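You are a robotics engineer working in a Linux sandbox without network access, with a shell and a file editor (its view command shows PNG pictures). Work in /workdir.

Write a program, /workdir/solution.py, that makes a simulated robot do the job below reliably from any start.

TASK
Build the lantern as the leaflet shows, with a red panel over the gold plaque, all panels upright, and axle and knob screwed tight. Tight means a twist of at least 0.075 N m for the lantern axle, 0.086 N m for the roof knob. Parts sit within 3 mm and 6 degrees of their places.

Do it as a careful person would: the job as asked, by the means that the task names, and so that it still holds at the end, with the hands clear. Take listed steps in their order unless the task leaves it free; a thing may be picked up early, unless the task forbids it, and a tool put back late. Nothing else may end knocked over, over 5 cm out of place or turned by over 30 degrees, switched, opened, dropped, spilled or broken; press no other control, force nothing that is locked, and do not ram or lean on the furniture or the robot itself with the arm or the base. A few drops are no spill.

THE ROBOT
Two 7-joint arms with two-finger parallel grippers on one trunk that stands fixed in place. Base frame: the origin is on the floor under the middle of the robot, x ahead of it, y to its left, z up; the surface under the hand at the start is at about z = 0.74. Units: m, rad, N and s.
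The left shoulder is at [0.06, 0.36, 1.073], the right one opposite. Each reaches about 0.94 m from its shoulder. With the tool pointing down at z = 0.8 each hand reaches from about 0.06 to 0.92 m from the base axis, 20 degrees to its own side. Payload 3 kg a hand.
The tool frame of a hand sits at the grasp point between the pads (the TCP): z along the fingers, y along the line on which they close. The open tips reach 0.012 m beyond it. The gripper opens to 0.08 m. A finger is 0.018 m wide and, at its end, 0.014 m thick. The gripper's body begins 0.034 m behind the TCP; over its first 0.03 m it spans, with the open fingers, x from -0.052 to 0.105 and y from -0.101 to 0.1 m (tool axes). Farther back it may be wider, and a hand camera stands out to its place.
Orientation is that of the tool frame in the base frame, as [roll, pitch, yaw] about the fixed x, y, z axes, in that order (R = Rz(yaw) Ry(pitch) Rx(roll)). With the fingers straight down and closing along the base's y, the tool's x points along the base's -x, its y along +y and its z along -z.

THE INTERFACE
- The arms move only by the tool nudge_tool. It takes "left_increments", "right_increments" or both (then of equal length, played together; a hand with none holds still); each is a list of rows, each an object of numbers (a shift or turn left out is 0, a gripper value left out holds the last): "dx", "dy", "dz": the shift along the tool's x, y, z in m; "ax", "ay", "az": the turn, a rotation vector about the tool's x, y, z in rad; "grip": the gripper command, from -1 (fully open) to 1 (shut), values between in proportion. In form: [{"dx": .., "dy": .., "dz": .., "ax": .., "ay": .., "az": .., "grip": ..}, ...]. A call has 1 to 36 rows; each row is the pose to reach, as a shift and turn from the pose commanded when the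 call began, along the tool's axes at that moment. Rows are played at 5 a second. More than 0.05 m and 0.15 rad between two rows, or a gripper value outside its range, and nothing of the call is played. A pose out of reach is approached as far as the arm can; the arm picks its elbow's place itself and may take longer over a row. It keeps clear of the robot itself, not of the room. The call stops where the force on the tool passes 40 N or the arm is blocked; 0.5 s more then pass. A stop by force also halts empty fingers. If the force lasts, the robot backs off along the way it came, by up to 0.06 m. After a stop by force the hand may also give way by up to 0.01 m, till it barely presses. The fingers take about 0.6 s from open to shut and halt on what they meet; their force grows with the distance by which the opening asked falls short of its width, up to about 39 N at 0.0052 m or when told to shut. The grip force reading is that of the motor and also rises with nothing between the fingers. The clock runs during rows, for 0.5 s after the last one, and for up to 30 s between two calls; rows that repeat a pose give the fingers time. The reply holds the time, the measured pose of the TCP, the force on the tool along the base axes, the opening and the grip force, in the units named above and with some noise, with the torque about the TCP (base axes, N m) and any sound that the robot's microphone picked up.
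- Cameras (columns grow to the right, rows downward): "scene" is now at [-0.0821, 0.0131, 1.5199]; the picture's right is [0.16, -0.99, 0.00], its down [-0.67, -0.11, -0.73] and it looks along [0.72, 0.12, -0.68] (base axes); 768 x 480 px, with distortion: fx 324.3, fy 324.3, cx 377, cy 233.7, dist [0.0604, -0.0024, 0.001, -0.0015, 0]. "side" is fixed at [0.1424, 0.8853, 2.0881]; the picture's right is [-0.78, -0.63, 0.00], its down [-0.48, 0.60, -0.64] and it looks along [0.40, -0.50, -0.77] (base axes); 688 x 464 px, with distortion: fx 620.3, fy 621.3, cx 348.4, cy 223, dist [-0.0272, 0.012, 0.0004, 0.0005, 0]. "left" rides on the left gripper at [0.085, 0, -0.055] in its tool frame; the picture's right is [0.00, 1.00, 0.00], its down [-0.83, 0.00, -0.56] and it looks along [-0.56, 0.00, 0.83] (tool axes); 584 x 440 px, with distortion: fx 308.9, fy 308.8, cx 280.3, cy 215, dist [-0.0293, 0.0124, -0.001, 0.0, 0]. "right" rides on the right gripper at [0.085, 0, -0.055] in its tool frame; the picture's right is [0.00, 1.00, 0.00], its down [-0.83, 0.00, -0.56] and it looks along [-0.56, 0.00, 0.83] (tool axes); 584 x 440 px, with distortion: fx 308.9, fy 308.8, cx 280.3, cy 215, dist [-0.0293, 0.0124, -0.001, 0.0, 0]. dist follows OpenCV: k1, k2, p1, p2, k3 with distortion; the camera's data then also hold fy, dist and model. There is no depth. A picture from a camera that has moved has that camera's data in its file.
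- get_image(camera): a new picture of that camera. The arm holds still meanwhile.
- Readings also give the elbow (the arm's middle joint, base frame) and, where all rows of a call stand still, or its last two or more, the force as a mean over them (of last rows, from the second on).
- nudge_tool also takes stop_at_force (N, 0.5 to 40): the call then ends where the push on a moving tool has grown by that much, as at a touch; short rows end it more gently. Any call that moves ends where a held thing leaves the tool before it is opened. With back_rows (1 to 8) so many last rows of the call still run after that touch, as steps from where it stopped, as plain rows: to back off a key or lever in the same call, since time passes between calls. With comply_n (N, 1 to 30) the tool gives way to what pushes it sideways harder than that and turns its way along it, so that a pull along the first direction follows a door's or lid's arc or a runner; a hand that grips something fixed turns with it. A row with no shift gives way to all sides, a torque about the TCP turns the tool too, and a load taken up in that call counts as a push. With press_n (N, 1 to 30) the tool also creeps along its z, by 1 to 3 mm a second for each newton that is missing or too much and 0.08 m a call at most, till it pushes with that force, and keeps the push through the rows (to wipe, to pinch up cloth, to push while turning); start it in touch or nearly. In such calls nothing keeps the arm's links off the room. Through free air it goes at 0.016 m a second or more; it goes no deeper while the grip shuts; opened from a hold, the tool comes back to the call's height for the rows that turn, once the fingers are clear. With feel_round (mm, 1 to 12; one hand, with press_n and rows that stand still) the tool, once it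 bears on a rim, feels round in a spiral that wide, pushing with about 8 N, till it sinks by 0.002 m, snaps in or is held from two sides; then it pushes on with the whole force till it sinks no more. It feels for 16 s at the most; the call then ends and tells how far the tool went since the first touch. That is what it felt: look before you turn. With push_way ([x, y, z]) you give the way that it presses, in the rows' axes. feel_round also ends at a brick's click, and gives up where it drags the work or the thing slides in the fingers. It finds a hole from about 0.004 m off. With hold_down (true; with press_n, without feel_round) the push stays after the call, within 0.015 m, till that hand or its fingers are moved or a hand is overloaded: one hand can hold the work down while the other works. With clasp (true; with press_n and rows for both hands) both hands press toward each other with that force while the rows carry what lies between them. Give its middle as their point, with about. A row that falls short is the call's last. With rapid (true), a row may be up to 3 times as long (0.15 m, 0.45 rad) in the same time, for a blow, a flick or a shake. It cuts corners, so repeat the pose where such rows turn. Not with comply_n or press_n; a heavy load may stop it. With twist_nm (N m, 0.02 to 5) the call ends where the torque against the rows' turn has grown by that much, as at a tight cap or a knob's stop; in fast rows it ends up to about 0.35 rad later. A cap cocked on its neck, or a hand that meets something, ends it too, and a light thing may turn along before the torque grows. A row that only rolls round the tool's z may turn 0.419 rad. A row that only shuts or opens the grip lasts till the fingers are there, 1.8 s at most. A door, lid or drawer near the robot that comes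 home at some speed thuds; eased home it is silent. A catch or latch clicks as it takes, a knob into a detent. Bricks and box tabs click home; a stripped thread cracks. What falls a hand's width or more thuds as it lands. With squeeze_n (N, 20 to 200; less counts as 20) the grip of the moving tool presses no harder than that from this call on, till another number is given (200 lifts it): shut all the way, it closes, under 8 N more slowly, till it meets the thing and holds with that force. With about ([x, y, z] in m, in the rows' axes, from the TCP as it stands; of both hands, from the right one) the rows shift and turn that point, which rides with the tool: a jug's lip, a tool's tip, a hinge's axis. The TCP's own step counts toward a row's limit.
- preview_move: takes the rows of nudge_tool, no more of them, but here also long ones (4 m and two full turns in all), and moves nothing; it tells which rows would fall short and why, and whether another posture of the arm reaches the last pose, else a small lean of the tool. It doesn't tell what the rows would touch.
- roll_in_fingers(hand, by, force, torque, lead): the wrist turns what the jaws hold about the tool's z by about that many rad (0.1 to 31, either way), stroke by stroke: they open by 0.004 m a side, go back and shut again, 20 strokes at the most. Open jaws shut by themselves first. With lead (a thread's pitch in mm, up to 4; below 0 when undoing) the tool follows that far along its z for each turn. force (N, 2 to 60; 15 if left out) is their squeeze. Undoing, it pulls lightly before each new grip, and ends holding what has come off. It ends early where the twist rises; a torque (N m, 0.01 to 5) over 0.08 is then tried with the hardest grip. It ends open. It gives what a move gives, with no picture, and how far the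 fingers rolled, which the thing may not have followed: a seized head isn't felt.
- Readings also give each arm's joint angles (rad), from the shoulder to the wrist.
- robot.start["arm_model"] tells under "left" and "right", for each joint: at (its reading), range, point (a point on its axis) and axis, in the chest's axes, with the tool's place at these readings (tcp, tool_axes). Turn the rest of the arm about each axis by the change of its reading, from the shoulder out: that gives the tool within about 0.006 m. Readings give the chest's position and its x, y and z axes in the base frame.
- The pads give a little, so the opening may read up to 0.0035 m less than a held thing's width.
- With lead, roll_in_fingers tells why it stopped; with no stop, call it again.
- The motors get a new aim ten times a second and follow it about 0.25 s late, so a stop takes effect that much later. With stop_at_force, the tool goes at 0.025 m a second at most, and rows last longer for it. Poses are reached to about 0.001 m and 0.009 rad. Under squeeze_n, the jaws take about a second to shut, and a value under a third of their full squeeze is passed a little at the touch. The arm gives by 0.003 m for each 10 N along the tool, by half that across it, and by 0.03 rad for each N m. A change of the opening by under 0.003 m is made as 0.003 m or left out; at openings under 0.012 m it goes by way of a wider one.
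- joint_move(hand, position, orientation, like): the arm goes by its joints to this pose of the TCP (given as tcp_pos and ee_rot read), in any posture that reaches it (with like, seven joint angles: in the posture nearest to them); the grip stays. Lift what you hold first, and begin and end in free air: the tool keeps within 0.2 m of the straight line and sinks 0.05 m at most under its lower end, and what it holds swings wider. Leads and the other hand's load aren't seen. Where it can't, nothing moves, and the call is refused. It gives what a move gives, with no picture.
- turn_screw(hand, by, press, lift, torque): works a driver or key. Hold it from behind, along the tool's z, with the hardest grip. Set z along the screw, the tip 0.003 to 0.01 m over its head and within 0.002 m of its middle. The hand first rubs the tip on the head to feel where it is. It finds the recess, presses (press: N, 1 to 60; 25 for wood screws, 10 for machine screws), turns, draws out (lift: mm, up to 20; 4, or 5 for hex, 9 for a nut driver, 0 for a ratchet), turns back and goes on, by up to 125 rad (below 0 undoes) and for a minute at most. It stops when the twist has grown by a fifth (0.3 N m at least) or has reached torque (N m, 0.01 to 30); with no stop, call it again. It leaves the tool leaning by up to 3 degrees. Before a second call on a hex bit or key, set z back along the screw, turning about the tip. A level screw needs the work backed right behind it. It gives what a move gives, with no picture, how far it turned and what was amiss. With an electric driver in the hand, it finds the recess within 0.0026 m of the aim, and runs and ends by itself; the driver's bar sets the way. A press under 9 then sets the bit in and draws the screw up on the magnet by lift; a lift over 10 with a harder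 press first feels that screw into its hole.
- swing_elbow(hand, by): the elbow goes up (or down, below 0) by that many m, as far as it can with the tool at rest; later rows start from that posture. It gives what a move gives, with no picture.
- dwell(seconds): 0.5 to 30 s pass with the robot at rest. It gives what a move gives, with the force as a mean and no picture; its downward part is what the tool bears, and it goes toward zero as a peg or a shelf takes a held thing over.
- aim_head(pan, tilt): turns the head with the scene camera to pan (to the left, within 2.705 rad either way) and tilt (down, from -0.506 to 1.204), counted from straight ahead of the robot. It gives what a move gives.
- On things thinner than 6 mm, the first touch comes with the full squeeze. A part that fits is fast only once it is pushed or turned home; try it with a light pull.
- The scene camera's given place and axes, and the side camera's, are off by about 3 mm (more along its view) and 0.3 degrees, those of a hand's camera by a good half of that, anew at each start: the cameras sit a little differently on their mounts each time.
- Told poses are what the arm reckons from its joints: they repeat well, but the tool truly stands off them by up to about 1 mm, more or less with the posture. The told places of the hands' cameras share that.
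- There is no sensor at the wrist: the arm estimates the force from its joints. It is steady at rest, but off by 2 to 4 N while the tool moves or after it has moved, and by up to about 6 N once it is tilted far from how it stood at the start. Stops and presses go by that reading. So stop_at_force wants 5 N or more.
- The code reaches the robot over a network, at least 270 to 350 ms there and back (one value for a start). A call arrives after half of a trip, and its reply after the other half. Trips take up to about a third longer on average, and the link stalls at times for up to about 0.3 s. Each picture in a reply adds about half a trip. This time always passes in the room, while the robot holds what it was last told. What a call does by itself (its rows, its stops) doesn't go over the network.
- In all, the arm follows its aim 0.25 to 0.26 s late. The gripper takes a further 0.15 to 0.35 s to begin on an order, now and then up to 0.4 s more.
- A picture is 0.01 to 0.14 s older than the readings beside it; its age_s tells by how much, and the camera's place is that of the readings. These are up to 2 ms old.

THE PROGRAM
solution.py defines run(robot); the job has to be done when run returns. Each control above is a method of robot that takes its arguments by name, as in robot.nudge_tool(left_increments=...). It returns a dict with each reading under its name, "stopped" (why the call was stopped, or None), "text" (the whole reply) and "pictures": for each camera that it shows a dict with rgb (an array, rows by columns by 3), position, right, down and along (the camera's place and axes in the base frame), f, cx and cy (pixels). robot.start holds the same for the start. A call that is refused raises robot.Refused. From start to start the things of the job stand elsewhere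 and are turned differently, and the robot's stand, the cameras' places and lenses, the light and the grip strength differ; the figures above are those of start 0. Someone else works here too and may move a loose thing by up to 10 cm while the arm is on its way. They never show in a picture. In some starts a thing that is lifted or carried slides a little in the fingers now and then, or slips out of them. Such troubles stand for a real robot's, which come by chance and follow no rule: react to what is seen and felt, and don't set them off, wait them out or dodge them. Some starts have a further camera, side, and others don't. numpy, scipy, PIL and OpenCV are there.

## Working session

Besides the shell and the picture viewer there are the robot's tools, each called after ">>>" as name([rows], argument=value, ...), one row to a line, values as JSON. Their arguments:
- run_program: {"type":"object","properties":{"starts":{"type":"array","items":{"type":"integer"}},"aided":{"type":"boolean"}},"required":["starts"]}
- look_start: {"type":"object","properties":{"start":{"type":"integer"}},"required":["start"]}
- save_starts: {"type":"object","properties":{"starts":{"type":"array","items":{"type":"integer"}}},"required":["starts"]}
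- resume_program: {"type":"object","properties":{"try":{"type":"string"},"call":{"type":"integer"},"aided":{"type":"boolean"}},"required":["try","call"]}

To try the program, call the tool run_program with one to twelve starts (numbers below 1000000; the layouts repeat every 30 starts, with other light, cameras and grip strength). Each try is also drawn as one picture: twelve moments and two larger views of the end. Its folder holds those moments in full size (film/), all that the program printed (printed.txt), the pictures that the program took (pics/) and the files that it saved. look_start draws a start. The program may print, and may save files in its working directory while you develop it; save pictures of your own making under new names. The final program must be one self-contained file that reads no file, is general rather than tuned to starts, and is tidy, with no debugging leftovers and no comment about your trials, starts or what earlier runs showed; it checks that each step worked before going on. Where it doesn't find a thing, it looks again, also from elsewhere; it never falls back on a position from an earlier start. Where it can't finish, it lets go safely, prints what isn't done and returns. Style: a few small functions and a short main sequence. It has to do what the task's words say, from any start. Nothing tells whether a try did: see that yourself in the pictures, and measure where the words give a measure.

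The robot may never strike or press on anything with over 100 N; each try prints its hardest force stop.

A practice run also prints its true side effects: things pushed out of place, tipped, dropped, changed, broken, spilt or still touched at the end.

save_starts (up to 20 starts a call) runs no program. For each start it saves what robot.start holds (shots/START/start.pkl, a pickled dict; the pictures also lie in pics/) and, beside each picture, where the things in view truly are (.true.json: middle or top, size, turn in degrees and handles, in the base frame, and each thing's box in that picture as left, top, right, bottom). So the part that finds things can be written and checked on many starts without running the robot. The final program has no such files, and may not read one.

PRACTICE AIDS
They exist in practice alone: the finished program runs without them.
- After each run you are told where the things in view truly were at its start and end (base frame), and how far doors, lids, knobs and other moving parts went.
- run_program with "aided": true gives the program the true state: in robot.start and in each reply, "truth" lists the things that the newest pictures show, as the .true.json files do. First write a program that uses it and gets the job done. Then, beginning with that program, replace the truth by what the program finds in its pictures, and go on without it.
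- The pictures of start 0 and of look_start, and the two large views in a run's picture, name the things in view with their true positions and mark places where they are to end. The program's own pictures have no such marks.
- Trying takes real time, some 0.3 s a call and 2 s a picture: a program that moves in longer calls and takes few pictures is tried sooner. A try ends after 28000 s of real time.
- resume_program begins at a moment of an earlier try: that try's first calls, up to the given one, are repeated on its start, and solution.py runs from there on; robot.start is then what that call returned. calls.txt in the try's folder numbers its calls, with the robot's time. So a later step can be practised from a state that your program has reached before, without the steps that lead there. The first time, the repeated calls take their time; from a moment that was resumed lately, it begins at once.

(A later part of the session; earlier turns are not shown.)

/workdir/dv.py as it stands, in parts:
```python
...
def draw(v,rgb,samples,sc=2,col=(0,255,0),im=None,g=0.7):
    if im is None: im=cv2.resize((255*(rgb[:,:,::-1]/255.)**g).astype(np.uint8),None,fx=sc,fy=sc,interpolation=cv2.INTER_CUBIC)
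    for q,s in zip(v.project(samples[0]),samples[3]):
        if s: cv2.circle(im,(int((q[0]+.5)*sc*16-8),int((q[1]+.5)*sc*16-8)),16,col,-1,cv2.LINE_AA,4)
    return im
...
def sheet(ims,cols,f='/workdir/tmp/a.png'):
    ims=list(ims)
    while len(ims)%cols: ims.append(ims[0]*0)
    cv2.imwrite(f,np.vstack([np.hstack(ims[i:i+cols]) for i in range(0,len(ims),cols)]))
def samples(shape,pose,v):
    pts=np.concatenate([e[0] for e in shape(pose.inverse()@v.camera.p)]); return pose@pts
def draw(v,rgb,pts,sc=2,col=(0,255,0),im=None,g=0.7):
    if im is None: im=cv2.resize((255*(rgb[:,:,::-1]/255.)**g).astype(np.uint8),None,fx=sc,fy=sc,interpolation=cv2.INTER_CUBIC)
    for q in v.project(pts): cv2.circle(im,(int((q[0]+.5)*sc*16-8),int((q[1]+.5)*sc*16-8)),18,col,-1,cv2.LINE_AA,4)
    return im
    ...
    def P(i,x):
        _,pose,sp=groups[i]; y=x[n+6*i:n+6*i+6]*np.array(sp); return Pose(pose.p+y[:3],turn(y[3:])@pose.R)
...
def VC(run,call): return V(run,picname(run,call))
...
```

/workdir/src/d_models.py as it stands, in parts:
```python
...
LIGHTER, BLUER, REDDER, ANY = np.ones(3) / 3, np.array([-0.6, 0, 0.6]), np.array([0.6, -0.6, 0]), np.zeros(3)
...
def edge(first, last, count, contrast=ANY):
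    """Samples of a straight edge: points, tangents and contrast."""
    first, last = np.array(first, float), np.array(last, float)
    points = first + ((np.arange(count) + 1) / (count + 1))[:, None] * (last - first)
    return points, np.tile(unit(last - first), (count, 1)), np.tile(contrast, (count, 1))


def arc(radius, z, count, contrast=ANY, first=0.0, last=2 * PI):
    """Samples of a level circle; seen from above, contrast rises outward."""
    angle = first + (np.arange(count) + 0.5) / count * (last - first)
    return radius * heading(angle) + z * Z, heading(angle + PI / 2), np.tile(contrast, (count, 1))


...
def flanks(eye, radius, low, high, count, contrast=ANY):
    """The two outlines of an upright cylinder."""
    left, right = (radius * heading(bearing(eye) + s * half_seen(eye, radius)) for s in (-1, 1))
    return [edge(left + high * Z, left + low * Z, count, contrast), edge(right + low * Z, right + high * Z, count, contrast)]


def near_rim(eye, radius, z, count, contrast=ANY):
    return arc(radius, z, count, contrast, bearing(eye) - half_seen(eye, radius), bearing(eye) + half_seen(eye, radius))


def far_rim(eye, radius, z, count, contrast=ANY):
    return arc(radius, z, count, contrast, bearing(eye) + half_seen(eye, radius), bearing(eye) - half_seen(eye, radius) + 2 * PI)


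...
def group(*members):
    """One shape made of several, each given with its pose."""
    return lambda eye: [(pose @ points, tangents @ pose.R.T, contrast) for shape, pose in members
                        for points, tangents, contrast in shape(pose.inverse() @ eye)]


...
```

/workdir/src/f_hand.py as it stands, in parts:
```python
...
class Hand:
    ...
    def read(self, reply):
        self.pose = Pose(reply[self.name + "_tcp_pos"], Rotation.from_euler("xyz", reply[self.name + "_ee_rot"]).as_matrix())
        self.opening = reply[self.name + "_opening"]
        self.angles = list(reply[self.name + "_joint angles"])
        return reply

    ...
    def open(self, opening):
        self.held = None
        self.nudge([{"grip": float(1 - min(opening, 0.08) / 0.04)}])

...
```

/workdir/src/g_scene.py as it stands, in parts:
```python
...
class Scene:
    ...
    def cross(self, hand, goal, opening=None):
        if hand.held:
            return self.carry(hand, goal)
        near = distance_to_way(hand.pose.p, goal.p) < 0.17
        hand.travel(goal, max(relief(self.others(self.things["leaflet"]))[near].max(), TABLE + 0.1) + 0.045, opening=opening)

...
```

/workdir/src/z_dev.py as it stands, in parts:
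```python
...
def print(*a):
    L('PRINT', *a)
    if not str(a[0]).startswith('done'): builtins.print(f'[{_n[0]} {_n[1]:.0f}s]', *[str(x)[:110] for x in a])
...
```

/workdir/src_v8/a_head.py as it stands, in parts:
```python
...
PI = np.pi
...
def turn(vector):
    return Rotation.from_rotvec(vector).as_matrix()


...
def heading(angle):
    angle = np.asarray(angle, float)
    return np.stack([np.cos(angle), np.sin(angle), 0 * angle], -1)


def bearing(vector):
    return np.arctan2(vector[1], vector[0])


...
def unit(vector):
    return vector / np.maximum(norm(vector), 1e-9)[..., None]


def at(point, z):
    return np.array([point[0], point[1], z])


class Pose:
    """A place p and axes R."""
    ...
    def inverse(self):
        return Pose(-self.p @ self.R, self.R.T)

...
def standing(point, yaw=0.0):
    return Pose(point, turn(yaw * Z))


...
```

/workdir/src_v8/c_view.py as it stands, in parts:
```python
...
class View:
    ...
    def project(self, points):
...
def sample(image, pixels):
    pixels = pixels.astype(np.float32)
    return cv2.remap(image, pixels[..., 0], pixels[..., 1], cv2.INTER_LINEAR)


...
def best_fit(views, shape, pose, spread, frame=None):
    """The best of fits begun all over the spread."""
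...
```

```bash
cd /workdir; W=150 ./l 031_start117 122 176 | grep -v 'search\|nudge . [0-9][0-9]' | cut -c1-150 | head -80
```

```text
[124 339s] nudge l 8 [.5998 .5005 1.1195] F [-.1 -.6 .1] o .08 .1 q [-.2 .2 0 1.6 -.1 1.7 -.2]
[125 342s] nudge r 8 [.6393 -.0496 1.1209] F [.8 .5 1.4] o .08 .2 q [.2 .6 .4 1 0 1.8 .6]
[132 350s] fit st base [.5896 .0577 .7415] d [-2.4 -.3 1.5] [1 0 -1] share .89
[132 350s] fit st base [.5896 .0577 .7415] d [.1 .2 1.5] [1 0 -1] share .89
[132 350s] fit st roof [.8748 .4336 .7395] d [6.8 3.6 -.5] [0 -1 263] share .70
[132 350s] fit st roof [.8748 .4338 .7393] d [.8 .9 -.7] [0 -1 2] share .71
[132 350s] fit st block [.6032 .4362 .7393] d [-.8 2.2 -.7] [0 0 -16] share .73
[132 350s] fit st block [.6032 .4362 .7393] d [.3 -.1 -.7] [0 0 -1] share .73
[132 350s] fit st comb [.682 -.1829 .7407] d [-2 -.9 .7] [1 0 45] share .58
[132 350s] fit st comb [.6819 -.183 .7412] d [1.5 .6 1.2] [1 0 2] share .58
[132 350s] knob [.4978 .3864 .7522] [-.33 -.94 0] share .63
[132 350s] > locate axle
[132 350s] > hunt axle
[132 350s] hunt [.5864 .1724 .8341] [-.02 -.02 1]
[133 364s] nudge r 8 [.42 -.5008 1.12] F [.2 .8 1.0] o .08 .0 q [-.4 -.5 .1 2.5 0 1.2 -.4]
[134 366s] nudge l 8 [.5734 .1771 .9665] F [.0 -1.9 -.7] o .08 .1 q [.2 .2 .2 2 0 1.1 .1]
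[139 375s] > hunt axle
[139 375s] hunt [.5882 .1705 .834] [-.03 .03 1]
[139 375s] > fit_any_way axle
[139 375s] fit fit_any_way axle [.5863 .1743 .7373] d [0 0 0] [0 0 0] share .59
[139 375s] fit fit_any_way axle [.5864 .1743 .7373] d [0 0 0] [0 0 0] share .59
[139 375s] fit_any_way [.5861 .1737 .831] [0 -.01 1] .59
[139 375s] located [.5861 .1737 .8338] [0 0 1] axis [0 0 1]
[139 375s] plan axle left [0 0 .168] .0075 twists .07 -.01 stretch .472 .526 cost .0 .0 lean .00 [.5896 .0577 .764] .0s
[139 375s] > take axle left
[141 385s] nudge l 2 [.5866 .173 .9725] F [-.6 -.5 -.1] o .0256 .1 q [.1 .2 .2 2.1 0 .8 .1]
[142 385s] fit st axle [.5848 .1755 .7399] d [-1.3 1.8 -.1] [8 -5 0] share .46
[142 385s] fit st axle [.5846 .1757 .7399] d [-1.6 2 -.1] [9 -4 0] share .45
[143 389s] nudge l 3 {sf: 10} [.5836 .1741 .9073] F [.0 -2.0 -.7] o .0256 .0 q [.2 .3 .2 2.2 -.1 .7 .1]
[144 389s] fit st axle [.5835 .1738 .7397] d [-1.3 -1.8 -.1] [-12 1 -1] share .58
[144 389s] fit st axle [.5833 .1738 .7398] d [-1.5 -1.8 -.1] [-12 2 -1] share .58
[145 391s] nudge l 1 {squeeze_n: 200} [.5836 .1741 .9076] F [.1 -2.0 -.7] o .0076 29.0 q [.2 .3 .2 2.2 -.1 .7 .1]
[146 396s] MISS (3 1)
[147 396s] fit see_held axle [.5892 .0586 .7916] d [-.3 -.1 1.8] [0 3 0] share .69
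[147 396s] fit see_held axle [.5873 .0597 .7931] d [-2.3 1 3.3] [6 13 1] share .80
[147 396s] fit see_lantern base [.5897 .0575 .7401] d [.1 -.2 .1] [0 0 3] share 1.00
[148 397s] nudge l 1 [.5932 .0547 .9548] F [-.4 .1 -.7] o .0076 29.3 q [.3 .3 .3 2 -.1 .9 .1]
[149 397s] fit see_held axle [.5915 .0545 .7896] d [-.1 0 -.2] [0 1 0] share .78
[149 397s] fit see_held axle [.591 .0547 .7893] d [-.6 .2 -.4] [1 5 0] share .78
[149 397s] fit see_lantern base [.5898 .0575 .7401] d [.1 0 .1] [0 0 0] share .99
[150 399s] nudge l 1 [.5924 .0561 .9467] F [-1.0 -.7 .0] o .0076 29.3 q [.3 .3 .3 2 -.1 .8 .1]
[151 400s] nudge l 1 [.5926 .0552 .9477] F [-.1 -.6 -1.6] o .0076 29.0 q [.3 .3 .3 2 -.1 .8 .1]
[152 402s] nudge l 6 {sf: 8} [.593 .0552 .9454] F [.1 -.9 -.7] o .0076 28.9 q [.3 .3 .3 2 -.1 .8 .1] TOUCH4
[153 404s] nudge l 5 {sf: 8} [.593 .055 .9453] F [-.3 -1.3 -.3] o .0076 29.0 q [.3 .3 .3 2 -.1 .8 .1] TOUCH3
[154 421s] nudge l 1 {press_n: 10 feel_round: 4} [.5932 .0536 .9452] F [-.5 -1.5 7.5] o .0076 29.1 q [.3 .3 .3 2 -.1 .8 .1] the left tool went since t
[155 422s] nudge l 1 [.5919 .0537 .951] F [-.8 -1.2 -1.9] o .0076 29.0 q [.3 .3 .3 2 -.1 .8 .1]
[156 422s] fit see_held axle [.5916 .0547 .7857] d [0 .1 -.2] [0 1 0] share .72
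[156 422s] fit see_held axle [.5884 .0567 .7854] d [-3.3 2.2 -.4] [11 17 -1] share .85
[156 422s] fit see_lantern base [.5895 .0576 .7402] d [-.3 .1 .2] [0 0 0] share 1.00
[157 424s] nudge l 1 [.5924 .056 .9494] F [-.3 -1.8 -1.8] o .0076 28.6 q [.3 .3 .3 2 -.1 .8 .1]
[158 425s] nudge l 1 [.5914 .0561 .9483] F [.3 -1.8 -1.6] o .0076 29.0 q [.3 .3 .3 2 -.1 .8 .1]
[159 427s] nudge l 6 {sf: 8} [.5918 .0558 .9451] F [.2 -.9 -1.1] o .0076 28.6 q [.3 .3 .3 2 -.1 .8 .1] TOUCH4
[160 428s] nudge l 5 {sf: 8} [.592 .0556 .9451] F [.3 -.9 -.8] o .0076 28.9 q [.3 .3 .3 2 -.1 .8 .1] TOUCH3
[161 445s] nudge l 1 {press_n: 10 feel_round: 4} [.5937 .0549 .9445] F [-.6 -1.6 5.9] o .0074 28.9 q [.3 .3 .3 2 -.1 .8 .1] the left tool went since t
[162 447s] nudge l 2 [.5923 .0546 .9513] F [1.1 -.9 -2.0] o .0074 29.3 q [.3 .3 .3 2 -.1 .8 .1]
[163 447s] fit see_held axle [.5919 .0554 .779] d [-.3 .2 -6.6] [1 1 0] share .77
[163 447s] fit see_held axle [.5923 .0551 .7787] d [.1 -.1 -6.9] [1 2 1] share .75
[163 447s] fit see_lantern base [.5899 .0574 .7401] d [.4 -.2 .1] [0 0 -1] share 1.00
[164 449s] nudge l 1 [.5906 .0589 .9696] F [.0 -1.7 -2.6] o .0074 29.1 q [.3 .3 .3 2 -.1 .8 .1]
[165 449s] fit see_held axle [.5898 .0595 .7817] d [.1 -.3 -16.1] [-1 -1 0] share .52
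[165 449s] fit see_held axle [.5951 .0566 .7814] d [5.3 -3.1 -16.4] [-14 -25 1] share .69
[165 449s] fit see_lantern base [.5898 .0575 .7401] d [-.2 .1 .1] [0 0 0] share 1.00
[166 451s] nudge l 1 [.5908 .0589 .9967] F [-.1 -1.1 -2.2] o .0074 28.6 q [.3 .3 .3 1.9 -.1 1 0]
[167 452s] nudge l 1 [.591 .059 .9976] F [-.5 -.7 -1.5] o .0074 28.9 q [.3 .3 .3 1.9 -.1 1 0]
[168 453s] nudge l 1 [.5909 .0589 .9973] F [-.4 -.6 -2.1] o .0074 28.3 q [.3 .3 .3 1.9 -.1 .9 .1]
[170 458s] nudge l 1 [.5906 .0584 .9516] F [.0 -.7 .5] o .0234 .0 q [.3 .3 .3 2 -.1 .8 .1]
[171 459s] nudge l 2 [.591 .0584 1.0218] F [-.3 -1.4 -.6] o .0234 .1 q [.3 .2 .3 1.9 -.1 1 0]
[172 462s] nudge l 5 [.5897 .0582 .9742] F [-.5 -1.6 .2] o .0504 .0 q [.3 .3 .3 2 -.1 .9 .1]
[175 466s] fit see_lantern base [.59 .0577 .7398] d [.2 .3 -.2] [0 0 -2] share .93
[175 466s] fit fit_axle axle [.5841 .0568 .7616] d [-5.9 -.9 -.4] [-1 -1 0] share .07
[175 466s] PRINT trouble: the axle isnt on its stud
[175 466s] > recover
[176 468s] nudge l 1 [.5889 .0573 .9743] F [-.9 -.7 -.1] o .0654 .1 q [.1 .3 .4 1.9 -.2 .9 -1.5]
```

```bash
cd /workdir && W=150 ./l 031_start98 56 150 'hunt|fit_any_way \[|located|plan|> [thdl]|st axle|PRINT|squeeze' | cut -c1-150 | head -60; echo; W=150 ./l 031_start107 117 141 'hunt|fit_any_way \[|located|plan|> [thdl]|st axle|PRINT|squeeze'
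```

```text
[65 147s] > locate axle
[65 147s] > hunt axle
[65 147s] hunt [1.0086 -.034 .8329] [-.03 -.25 .97]
[68 167s] > hunt axle
[68 167s] hunt [1.0339 -.0356 .8328] [.21 -.09 .97]
[68 167s] fit_any_way [1.0086 -.0349 .8324] [-.03 -.29 .96] .28
[75 185s] > hunt axle
[75 185s] hunt [.6637 .224 .834] [-.13 .02 .99]
[75 185s] fit_any_way [.6627 .2242 .8285] [-.1 .04 .99] .51
[75 185s] located [.6627 .2242 .8338] [0 0 1] axis [0 0 1]
[75 185s] plan axle left [0 0 .168] .0075 twists .08 .06 stretch .531 .587 cost 1.7 .0 lean .00 [.6213 -.0078 .764] .0s
[75 185s] > take axle left
[80 200s] PRINT trouble: the axle isnt seen where it was
[99 232s] > locate axle
[99 232s] > hunt axle
[99 232s] hunt [1.005 -.0334 .8332] [-.07 -.24 .97]
[102 251s] > hunt axle
[102 251s] hunt [1.0268 -.0551 .834] [-.03 -.03 1]
[102 251s] fit_any_way [1.006 -.0345 .8344] [-.06 -.3 .95] .27
[110 271s] > hunt axle
[110 271s] hunt [.6125 .2241 .8335] [.13 .13 .98]
[110 271s] fit_any_way [.6646 .2235 .8277] [-.05 0 1] .35
[110 271s] located [.6646 .2235 .8338] [0 0 1] axis [0 0 1]
[110 271s] plan axle left [0 0 .168] .0075 twists .08 .06 stretch .533 .587 cost 1.7 .0 lean .00 [.6214 -.0079 .764] .0s
[110 271s] > take axle left
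[114 282s] PRINT trouble: the axle isnt seen where it was
[133 314s] > locate axle
[133 314s] > hunt axle
[133 314s] hunt [.9957 -.0344 .829] [-.28 -.28 .92]
[136 334s] > hunt axle
[136 334s] hunt [.9895 -.0681 .834] [-.05 .02 1]
[136 334s] fit_any_way [.99 -.0715 .8342] [-.05 .03 1] .31
[144 354s] > hunt axle
[144 354s] hunt [.6126 .2231 .8337] [.12 .12 .99]
[144 354s] fit_any_way [.6645 .2229 .8279] [-.06 -.01 1] .36
[144 354s] located [.6645 .2229 .8338] [0 0 1] axis [0 0 1]
[144 354s] plan axle left [0 0 .168] .0075 twists .08 .06 stretch .534 .587 cost 1.7 .0 lean .00 [.6213 -.0078 .764] .0s
[144 354s] > take axle left
[149 367s] nudge l 1 {squeeze_n: 200} [.6612 .2239 .9078] F [-1.6 -1.2 .4] o .0 29.7 q [.4 .4 -.2 2 .1 .8 0]
[149 367s] PRINT trouble: the left hand missed the axle

[117 314s] nudge l 1 {squeeze_n: 200} [.5787 .055 .9597] F [2.2 1.4 -.2] o .0 29.2 q [.4 .3 .1 2 0 .9 -.1]
[117 314s] PRINT trouble: injected drop
[137 350s] > locate axle
[137 350s] > hunt axle
[137 350s] hunt [1.0112 -.2458 .8325] [.26 0 .97]
[140 368s] > hunt axle
[140 368s] hunt [.9804 -.2475 .7499] [1 .03 -.06]
[140 368s] fit_any_way [.9799 -.2519 .7495] [-1 0 .07] .5
[140 368s] located [.9799 -.2519 .747] [1 0 0] axis [-1 .01 0]
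[140 368s] > draw_free axle
[140 368s] PRINT trouble: no hand gets at the axle
```

```bash
cd /workdir && cat > t14.py <<'E'
from hs import *
ims=[]; run='031_start117'
for c,P in((147,(.5873,.0597,.7931)),(156,(.5884,.0567,.7854)),(163,(.5919,.0554,.779)),(165,(.5951,.0566,.7814))):
    v=VC(run,c); top=v.tool.p; z=unit(top-P); R=turn(np.cross(Z,z))
    pts=samples(axle_shape,Pose(P,R),v)
    im=draw(v,v.rgb,pts,4)[::-1,::-1]; ims.append(cv2.resize(im[300:1300,1000:1440],None,fx=.9,fy=.9,interpolation=cv2.INTER_AREA))
sheet(ims,4)
E
python t14.py
```

```text
(no output)
```

View /workdir/tmp/a.png

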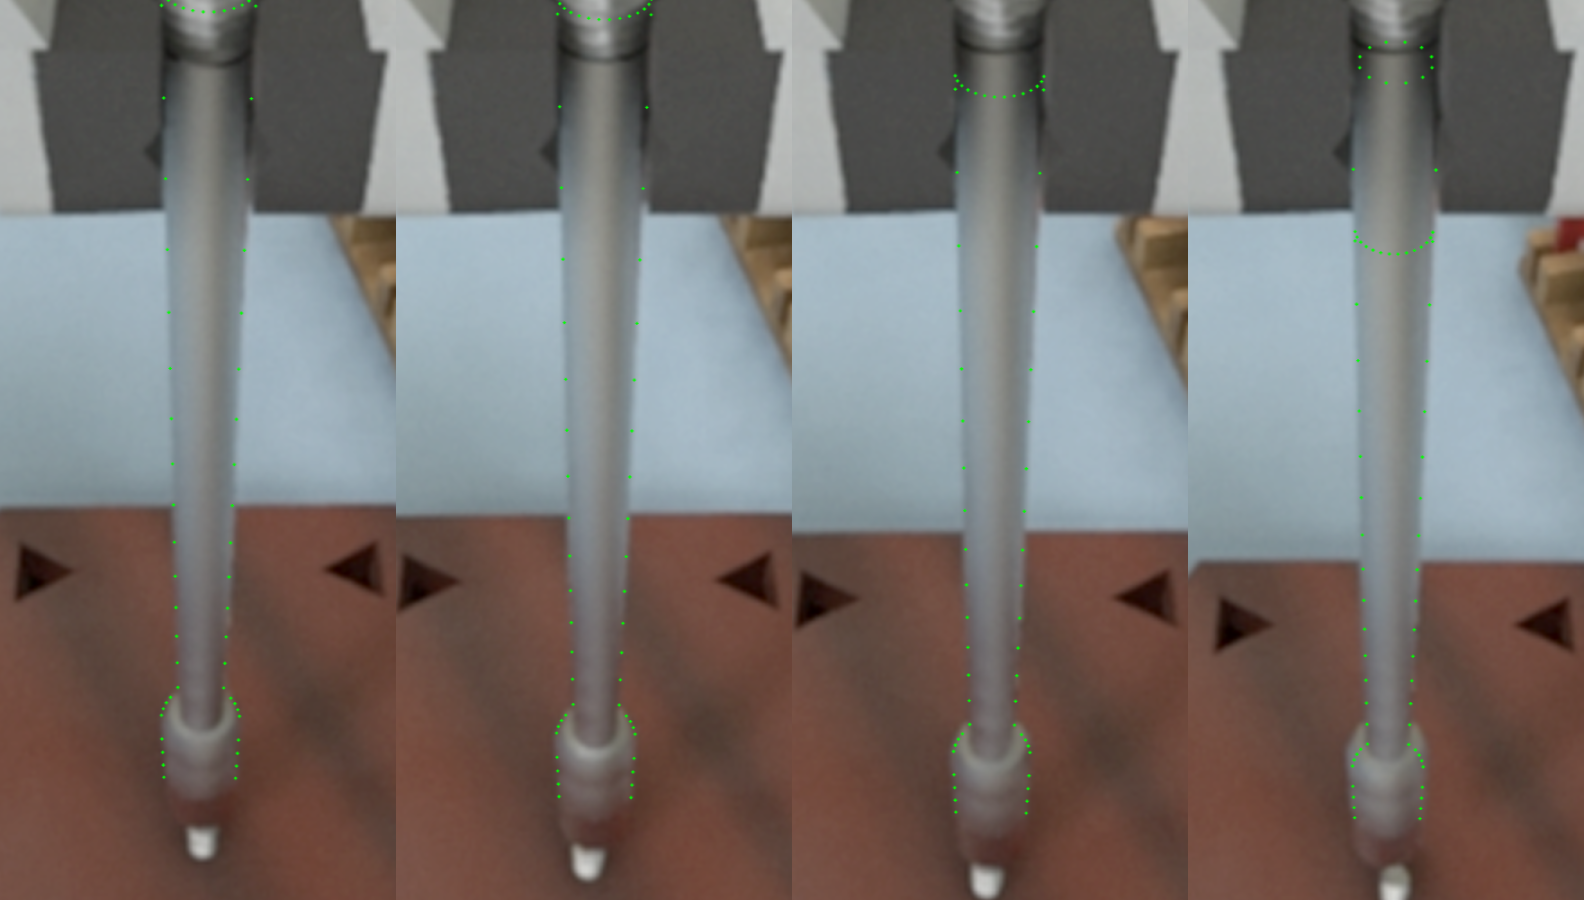

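```bash
cd /workdir && cat > t20.py <<'E'
from hs import *
def cases(kind):
    for f in sorted(glob.glob('runs/02[3-9]*/log.txt')+glob.glob('runs/03*/log.txt')):
        run=f.split('/')[1]; seen=set()
        for l in open(f):
            m=re.match(r'\[(\d+) .*fit see_held '+kind+r'_shape \[([^\]]*)\] d \[([^\]]*)\]',l)
            if m and m.group(1) not in seen: seen.add(m.group(1)); yield run,int(m.group(1))
if __name__=='__main__':
    ims=[]
    for run,c in cases('axle'):
        v=VC(run,c); P=standing(v.tool.p-.168*Z); eye=P.inverse()@v.camera.p; zs=np.arange(.155,.19,.00025)
        prof=np.array([sample(v.colour,v.project(P@near_rim(eye,.00375,z,14)[0][3:-3])[None]).mean() for z in zs])
        rise=prof[4:]-prof[:-4]; k=rise.argmax(); print(run[4:],c,'ring %.1f'%(zs[k+2]*1e3),'rise %.2f'%rise[k],'next %.2f'%np.delete(rise,range(max(k-5,0),min(k+6,len(rise)))).max(),end=' | ')
        q=v.project(P@(.172*Z)).astype(int); im=(255*(v.rgb[:,:,::-1]/255.)**.7).astype(np.uint8)[q[1]-45:,q[0]-22:q[0]+22][:110][::-1,::-1]; o=np.zeros((110,44,3),np.uint8); o[-len(im):]=im
        ims.append(cv2.resize(o,None,fx=3,fy=3,interpolation=cv2.INTER_CUBIC))
    sheet(ims,14)
E
python t20.py
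```

```text
start36 61 ring 171.2 rise 0.50 next 0.24 | start48 47 ring 172.0 rise 0.62 next 0.11 | start49 53 ring 171.8 rise 0.68 next 0.12 | start49 105 ring 172.0 rise 0.65 next 0.17 | start37 60 ring 172.0 rise 0.40 next 0.16 | start51 48 ring 170.2 rise 0.35 next 0.32 | start55 77 ring 170.8 rise 0.32 next 0.16 | start102 170 ring 166.0 rise 0.40 next 0.16 | start76 59 ring 169.8 rise 0.35 next 0.18 | start79 228 ring 170.0 rise 0.41 next 0.25 | start90 74 ring 170.2 rise 0.32 next 0.26 | start106 46 ring 170.5 rise 0.47 next 0.17 | start109 44 ring 171.8 rise 0.27 next 0.23 | start109 70 ring 188.8 rise 0.36 next 0.25 | start120 46 ring 171.0 rise 0.45 next 0.34 | start132 45 ring 170.8 rise 0.54 next 0.21 | start117 147 ring 171.5 rise 0.28 next 0.27 | start117 149 ring 171.5 rise 0.27 next 0.25 | start117 156 ring 170.2 rise 0.29 next 0.25 | start117 163 ring 170.8 rise 0.36 next 0.31 | start117 165 ring 170.8 rise 0.35 next 0.32 | start117 339 ring 176.5 rise 0.33 next 0.25 | start117 345 ring 171.8 rise 0.36 next 0.25 | start117 347 ring 171.8 rise 0.36 next 0.22 | start117 357 ring 172.2 rise 0.48 next 0.16 | start117 359 ring 172.2 rise 0.45 next 0.16 | start117 367 ring 172.2 rise 0.37 next 0.19 | start117 369 ring 172.5 rise 0.41 next 0.19 | start117 381 ring 172.2 rise 0.42 next 0.17 | start117 393 ring 172.2 rise 0.42 next 0.16 | start117 395 ring 176.3 rise 0.32 next 0.27 | start91 94 ring 170.0 rise 0.40 next 0.25 | start91 100 ring 171.0 rise 0.43 next 0.14 | start91 108 ring 172.0 rise 0.70 next 0.19 | 
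```

View /workdir/tmp/a.png

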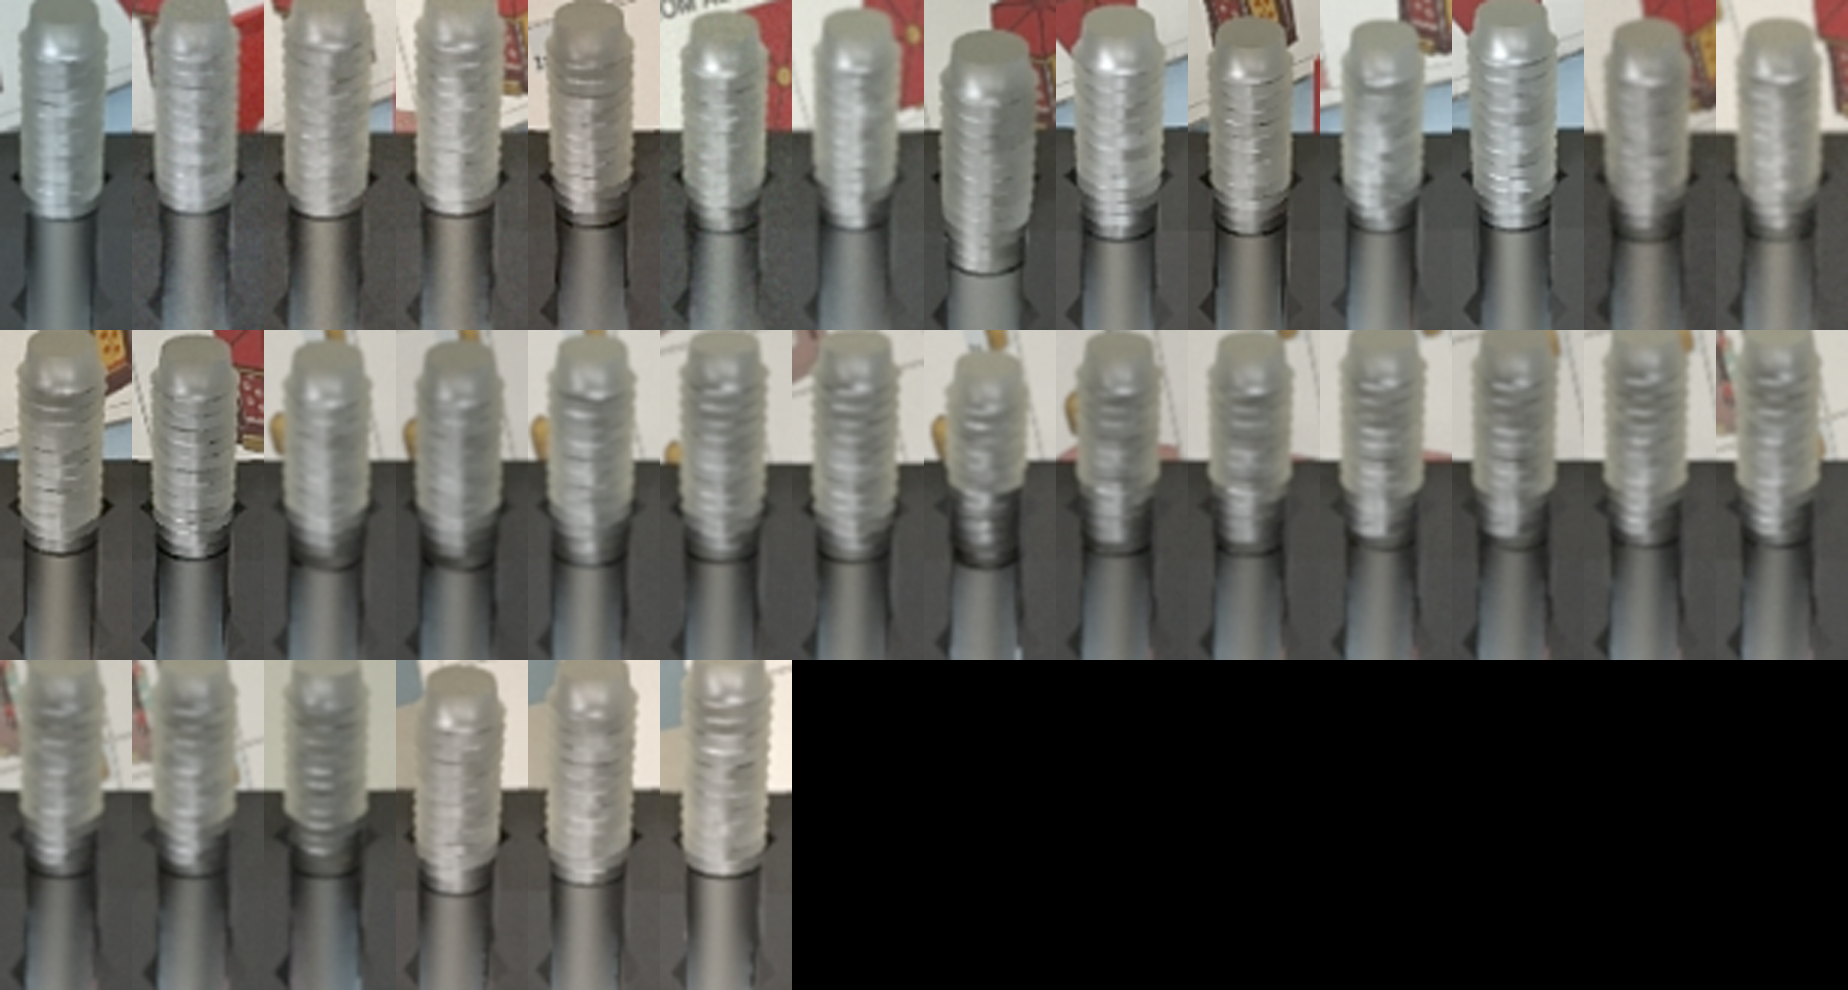

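```bash
cd /workdir && cat > t21.py <<'E'
exec(open('t20.py').read().split('if __name__')[0])
def sleeve(eye,n=4): return [arc(0.0068, 0.041, n, ANY, bearing(eye) + first, bearing(eye) + first + 0.75) for first in (1.6, -2.35)]+flanks(eye, 0.0068, 0.012, 0.04, 4)
rod=lambda eye: flanks(eye, 0.00375, .045, 0.185, 16)
cone=lambda eye,r=.0028: [far_rim(eye,r,.1875,14)]+[edge(at(r*heading(bearing(eye)+s*PI/2),.1875),at(.0036*heading(bearing(eye)+s*PI/2),.184),4) for s in(1,-1)]
ringe=lambda eye,z=.17,s=-1: [near_rim(eye, 0.00375, z, 14, s*LIGHTER)]
SH=dict(now=axle_shape,tip=lambda e:sleeve(e,6)+rod(e)+cone(e),both=lambda e:sleeve(e,6)+rod(e)+cone(e)+ringe(e))
def one(rc):
    run,c=rc; v=VC(run,c); tool=v.tool; out=unit(np.cross(tool.R[:,1],-tool.R[:,2])); up=-tool.R[:,2]; frame=Pose(tool.p,np.c_[out,np.cross(up,out),up]); R={}
    for name,sh in SH.items():
        res=[]
        for dz,pv in((0,0),(.003,0),(-.004,0),(0,.025),(0,-.025)):
            P=frame@Pose((0,0,0),turn(pv*Y))@Pose((0,0,dz-.168))
            a=best_fit([v],sh,P,(0.001,0.0004,0.0015,0.004,0.01,0),frame); b=best_fit([v],sh,P,(0.002,0.0004,0.007,0.004,0.025,0),frame); p,s=b if b[1]>a[1]+.08 else a
            q=frame.inverse()@p.p; res.append((q[0]*1e3,(q[2]+.168)*1e3,s))
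        R[name]=np.array(res)
    return rc,R
if __name__=='__main__':
    from multiprocessing import Pool
    np.set_printoptions(precision=1,suppress=True,linewidth=200); A=Pool(4).map(one,[x for x in cases('axle') if not('117' in x[0] and x[1]>300)])
    for (run,c),R in A: print(run[9:],c,*[f"| {k} x {r[0,0]:.1f}±{r[:,0].std():.1f} z {r[0,1]:.1f}±{r[:,1].std():.1f} s{r[0,2]:.2f}" for k,r in R.items()])
    for k in SH: print(k,np.mean([R[k][:,0].std() for _,R in A]).round(2),np.mean([R[k][:,1].std() for _,R in A]).round(2))
E
python t21.py
```

```text
36 61 | now x 0.0±1.9 z 1.2±0.4 s0.66 | tip x -0.1±1.6 z 1.7±0.2 s0.79 | both x -0.3±1.5 z 1.7±0.3 s0.77
48 47 | now x -0.4±1.2 z 1.9±0.4 s0.80 | tip x -0.2±1.4 z 2.1±0.2 s0.77 | both x -0.8±1.5 z 2.3±0.2 s0.83
49 53 | now x 0.0±1.5 z 1.6±1.5 s0.67 | tip x -0.0±1.4 z 1.9±0.2 s0.73 | both x -1.3±1.1 z 2.2±0.1 s0.80
49 105 | now x 0.0±1.4 z 1.8±1.0 s0.78 | tip x -0.5±1.5 z 1.9±0.2 s0.83 | both x -0.2±1.4 z 1.8±0.1 s0.82
37 60 | now x -0.8±1.0 z 4.3±2.5 s0.82 | tip x 0.4±0.9 z 0.4±0.2 s0.93 | both x 1.8±1.2 z -0.1±0.4 s0.86
51 48 | now x -1.4±1.3 z 2.4±1.3 s0.84 | tip x -0.1±1.6 z -0.0±0.4 s0.82 | both x -0.0±1.2 z -0.0±1.1 s0.79
55 77 | now x 0.5±1.8 z 0.1±1.5 s0.71 | tip x -0.0±2.1 z 0.1±0.2 s0.79 | both x 0.4±1.9 z 0.1±0.2 s0.75
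102 170 | now x -6.3±0.8 z -3.0±1.2 s0.67 | tip x -7.0±0.1 z -1.7±0.3 s0.80 | both x -7.2±0.2 z -1.0±0.6 s0.75
76 59 | now x -1.2±1.7 z 1.9±1.3 s0.77 | tip x -0.1±1.5 z -0.5±0.2 s0.86 | both x 0.2±1.6 z -0.6±0.1 s0.84
79 228 | now x -0.2±2.4 z 2.0±1.2 s0.86 | tip x -0.6±1.4 z -0.1±0.9 s0.89 | both x -0.3±1.3 z -0.3±1.1 s0.84
90 74 | now x -0.2±2.5 z 0.1±1.2 s0.65 | tip x -0.7±1.0 z 0.1±0.2 s0.80 | both x -0.5±1.2 z 0.0±0.2 s0.73
106 46 | now x -1.0±1.6 z 0.6±1.8 s0.85 | tip x -2.0±0.8 z 0.7±0.2 s0.87 | both x -1.9±0.9 z 0.7±0.1 s0.82
109 44 | now x -0.7±1.2 z 1.5±1.1 s0.73 | tip x -0.0±0.1 z -0.7±0.2 s0.87 | both x 0.0±0.6 z -0.7±1.2 s0.78
109 70 | now x -3.7±1.3 z 1.7±2.0 s0.76 | tip x -1.7±0.6 z -0.7±0.2 s0.96 | both x -1.7±0.6 z -0.8±0.2 s0.81
120 46 | now x -0.3±1.5 z 1.0±2.3 s0.76 | tip x -1.2±1.3 z 1.0±2.4 s0.79 | both x -1.0±1.1 z 1.0±0.2 s0.76
132 45 | now x 0.4±1.5 z 0.2±1.2 s0.86 | tip x 0.1±1.8 z 0.3±0.2 s0.92 | both x 0.4±1.3 z 0.2±0.3 s0.86
117 147 | now x -3.6±1.5 z 3.4±0.3 s0.83 | tip x -0.5±1.1 z -0.9±0.2 s0.87 | both x -0.4±1.6 z -0.9±2.1 s0.73
117 149 | now x -4.4±3.4 z 4.4±1.0 s0.83 | tip x -0.7±1.4 z -0.8±0.2 s0.90 | both x -0.6±1.7 z -0.8±2.5 s0.74
117 156 | now x -7.6±3.7 z 3.9±0.1 s0.82 | tip x -4.6±0.5 z -0.3±0.1 s0.89 | both x -8.1±1.1 z 4.1±2.1 s0.76
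117 163 | now x -9.8±6.1 z 2.9±6.0 s0.67 | tip x -8.7±0.1 z 0.6±0.2 s0.90 | both x -8.6±0.2 z 0.6±0.2 s0.76
117 165 | now x -7.5±4.5 z 1.5±1.2 s0.76 | tip x -8.1±0.5 z 0.6±0.1 s0.87 | both x -11.8±1.7 z 5.2±1.5 s0.80
91 94 | now x -0.8±1.1 z 0.1±1.0 s0.77 | tip x -0.9±1.0 z 0.0±0.2 s0.85 | both x -0.8±0.9 z 0.0±0.1 s0.80
91 100 | now x -7.4±0.7 z 3.4±0.9 s0.79 | tip x -6.1±1.9 z 1.3±2.8 s0.86 | both x -6.1±0.1 z 1.0±0.0 s0.81
91 108 | now x -7.9±5.4 z 2.5±0.2 s0.86 | tip x -9.2±0.8 z 2.7±0.1 s0.89 | both x -9.1±5.5 z 2.3±0.1 s0.89
now 2.13 1.36
tip 1.1 0.44
both 1.31 0.62
```

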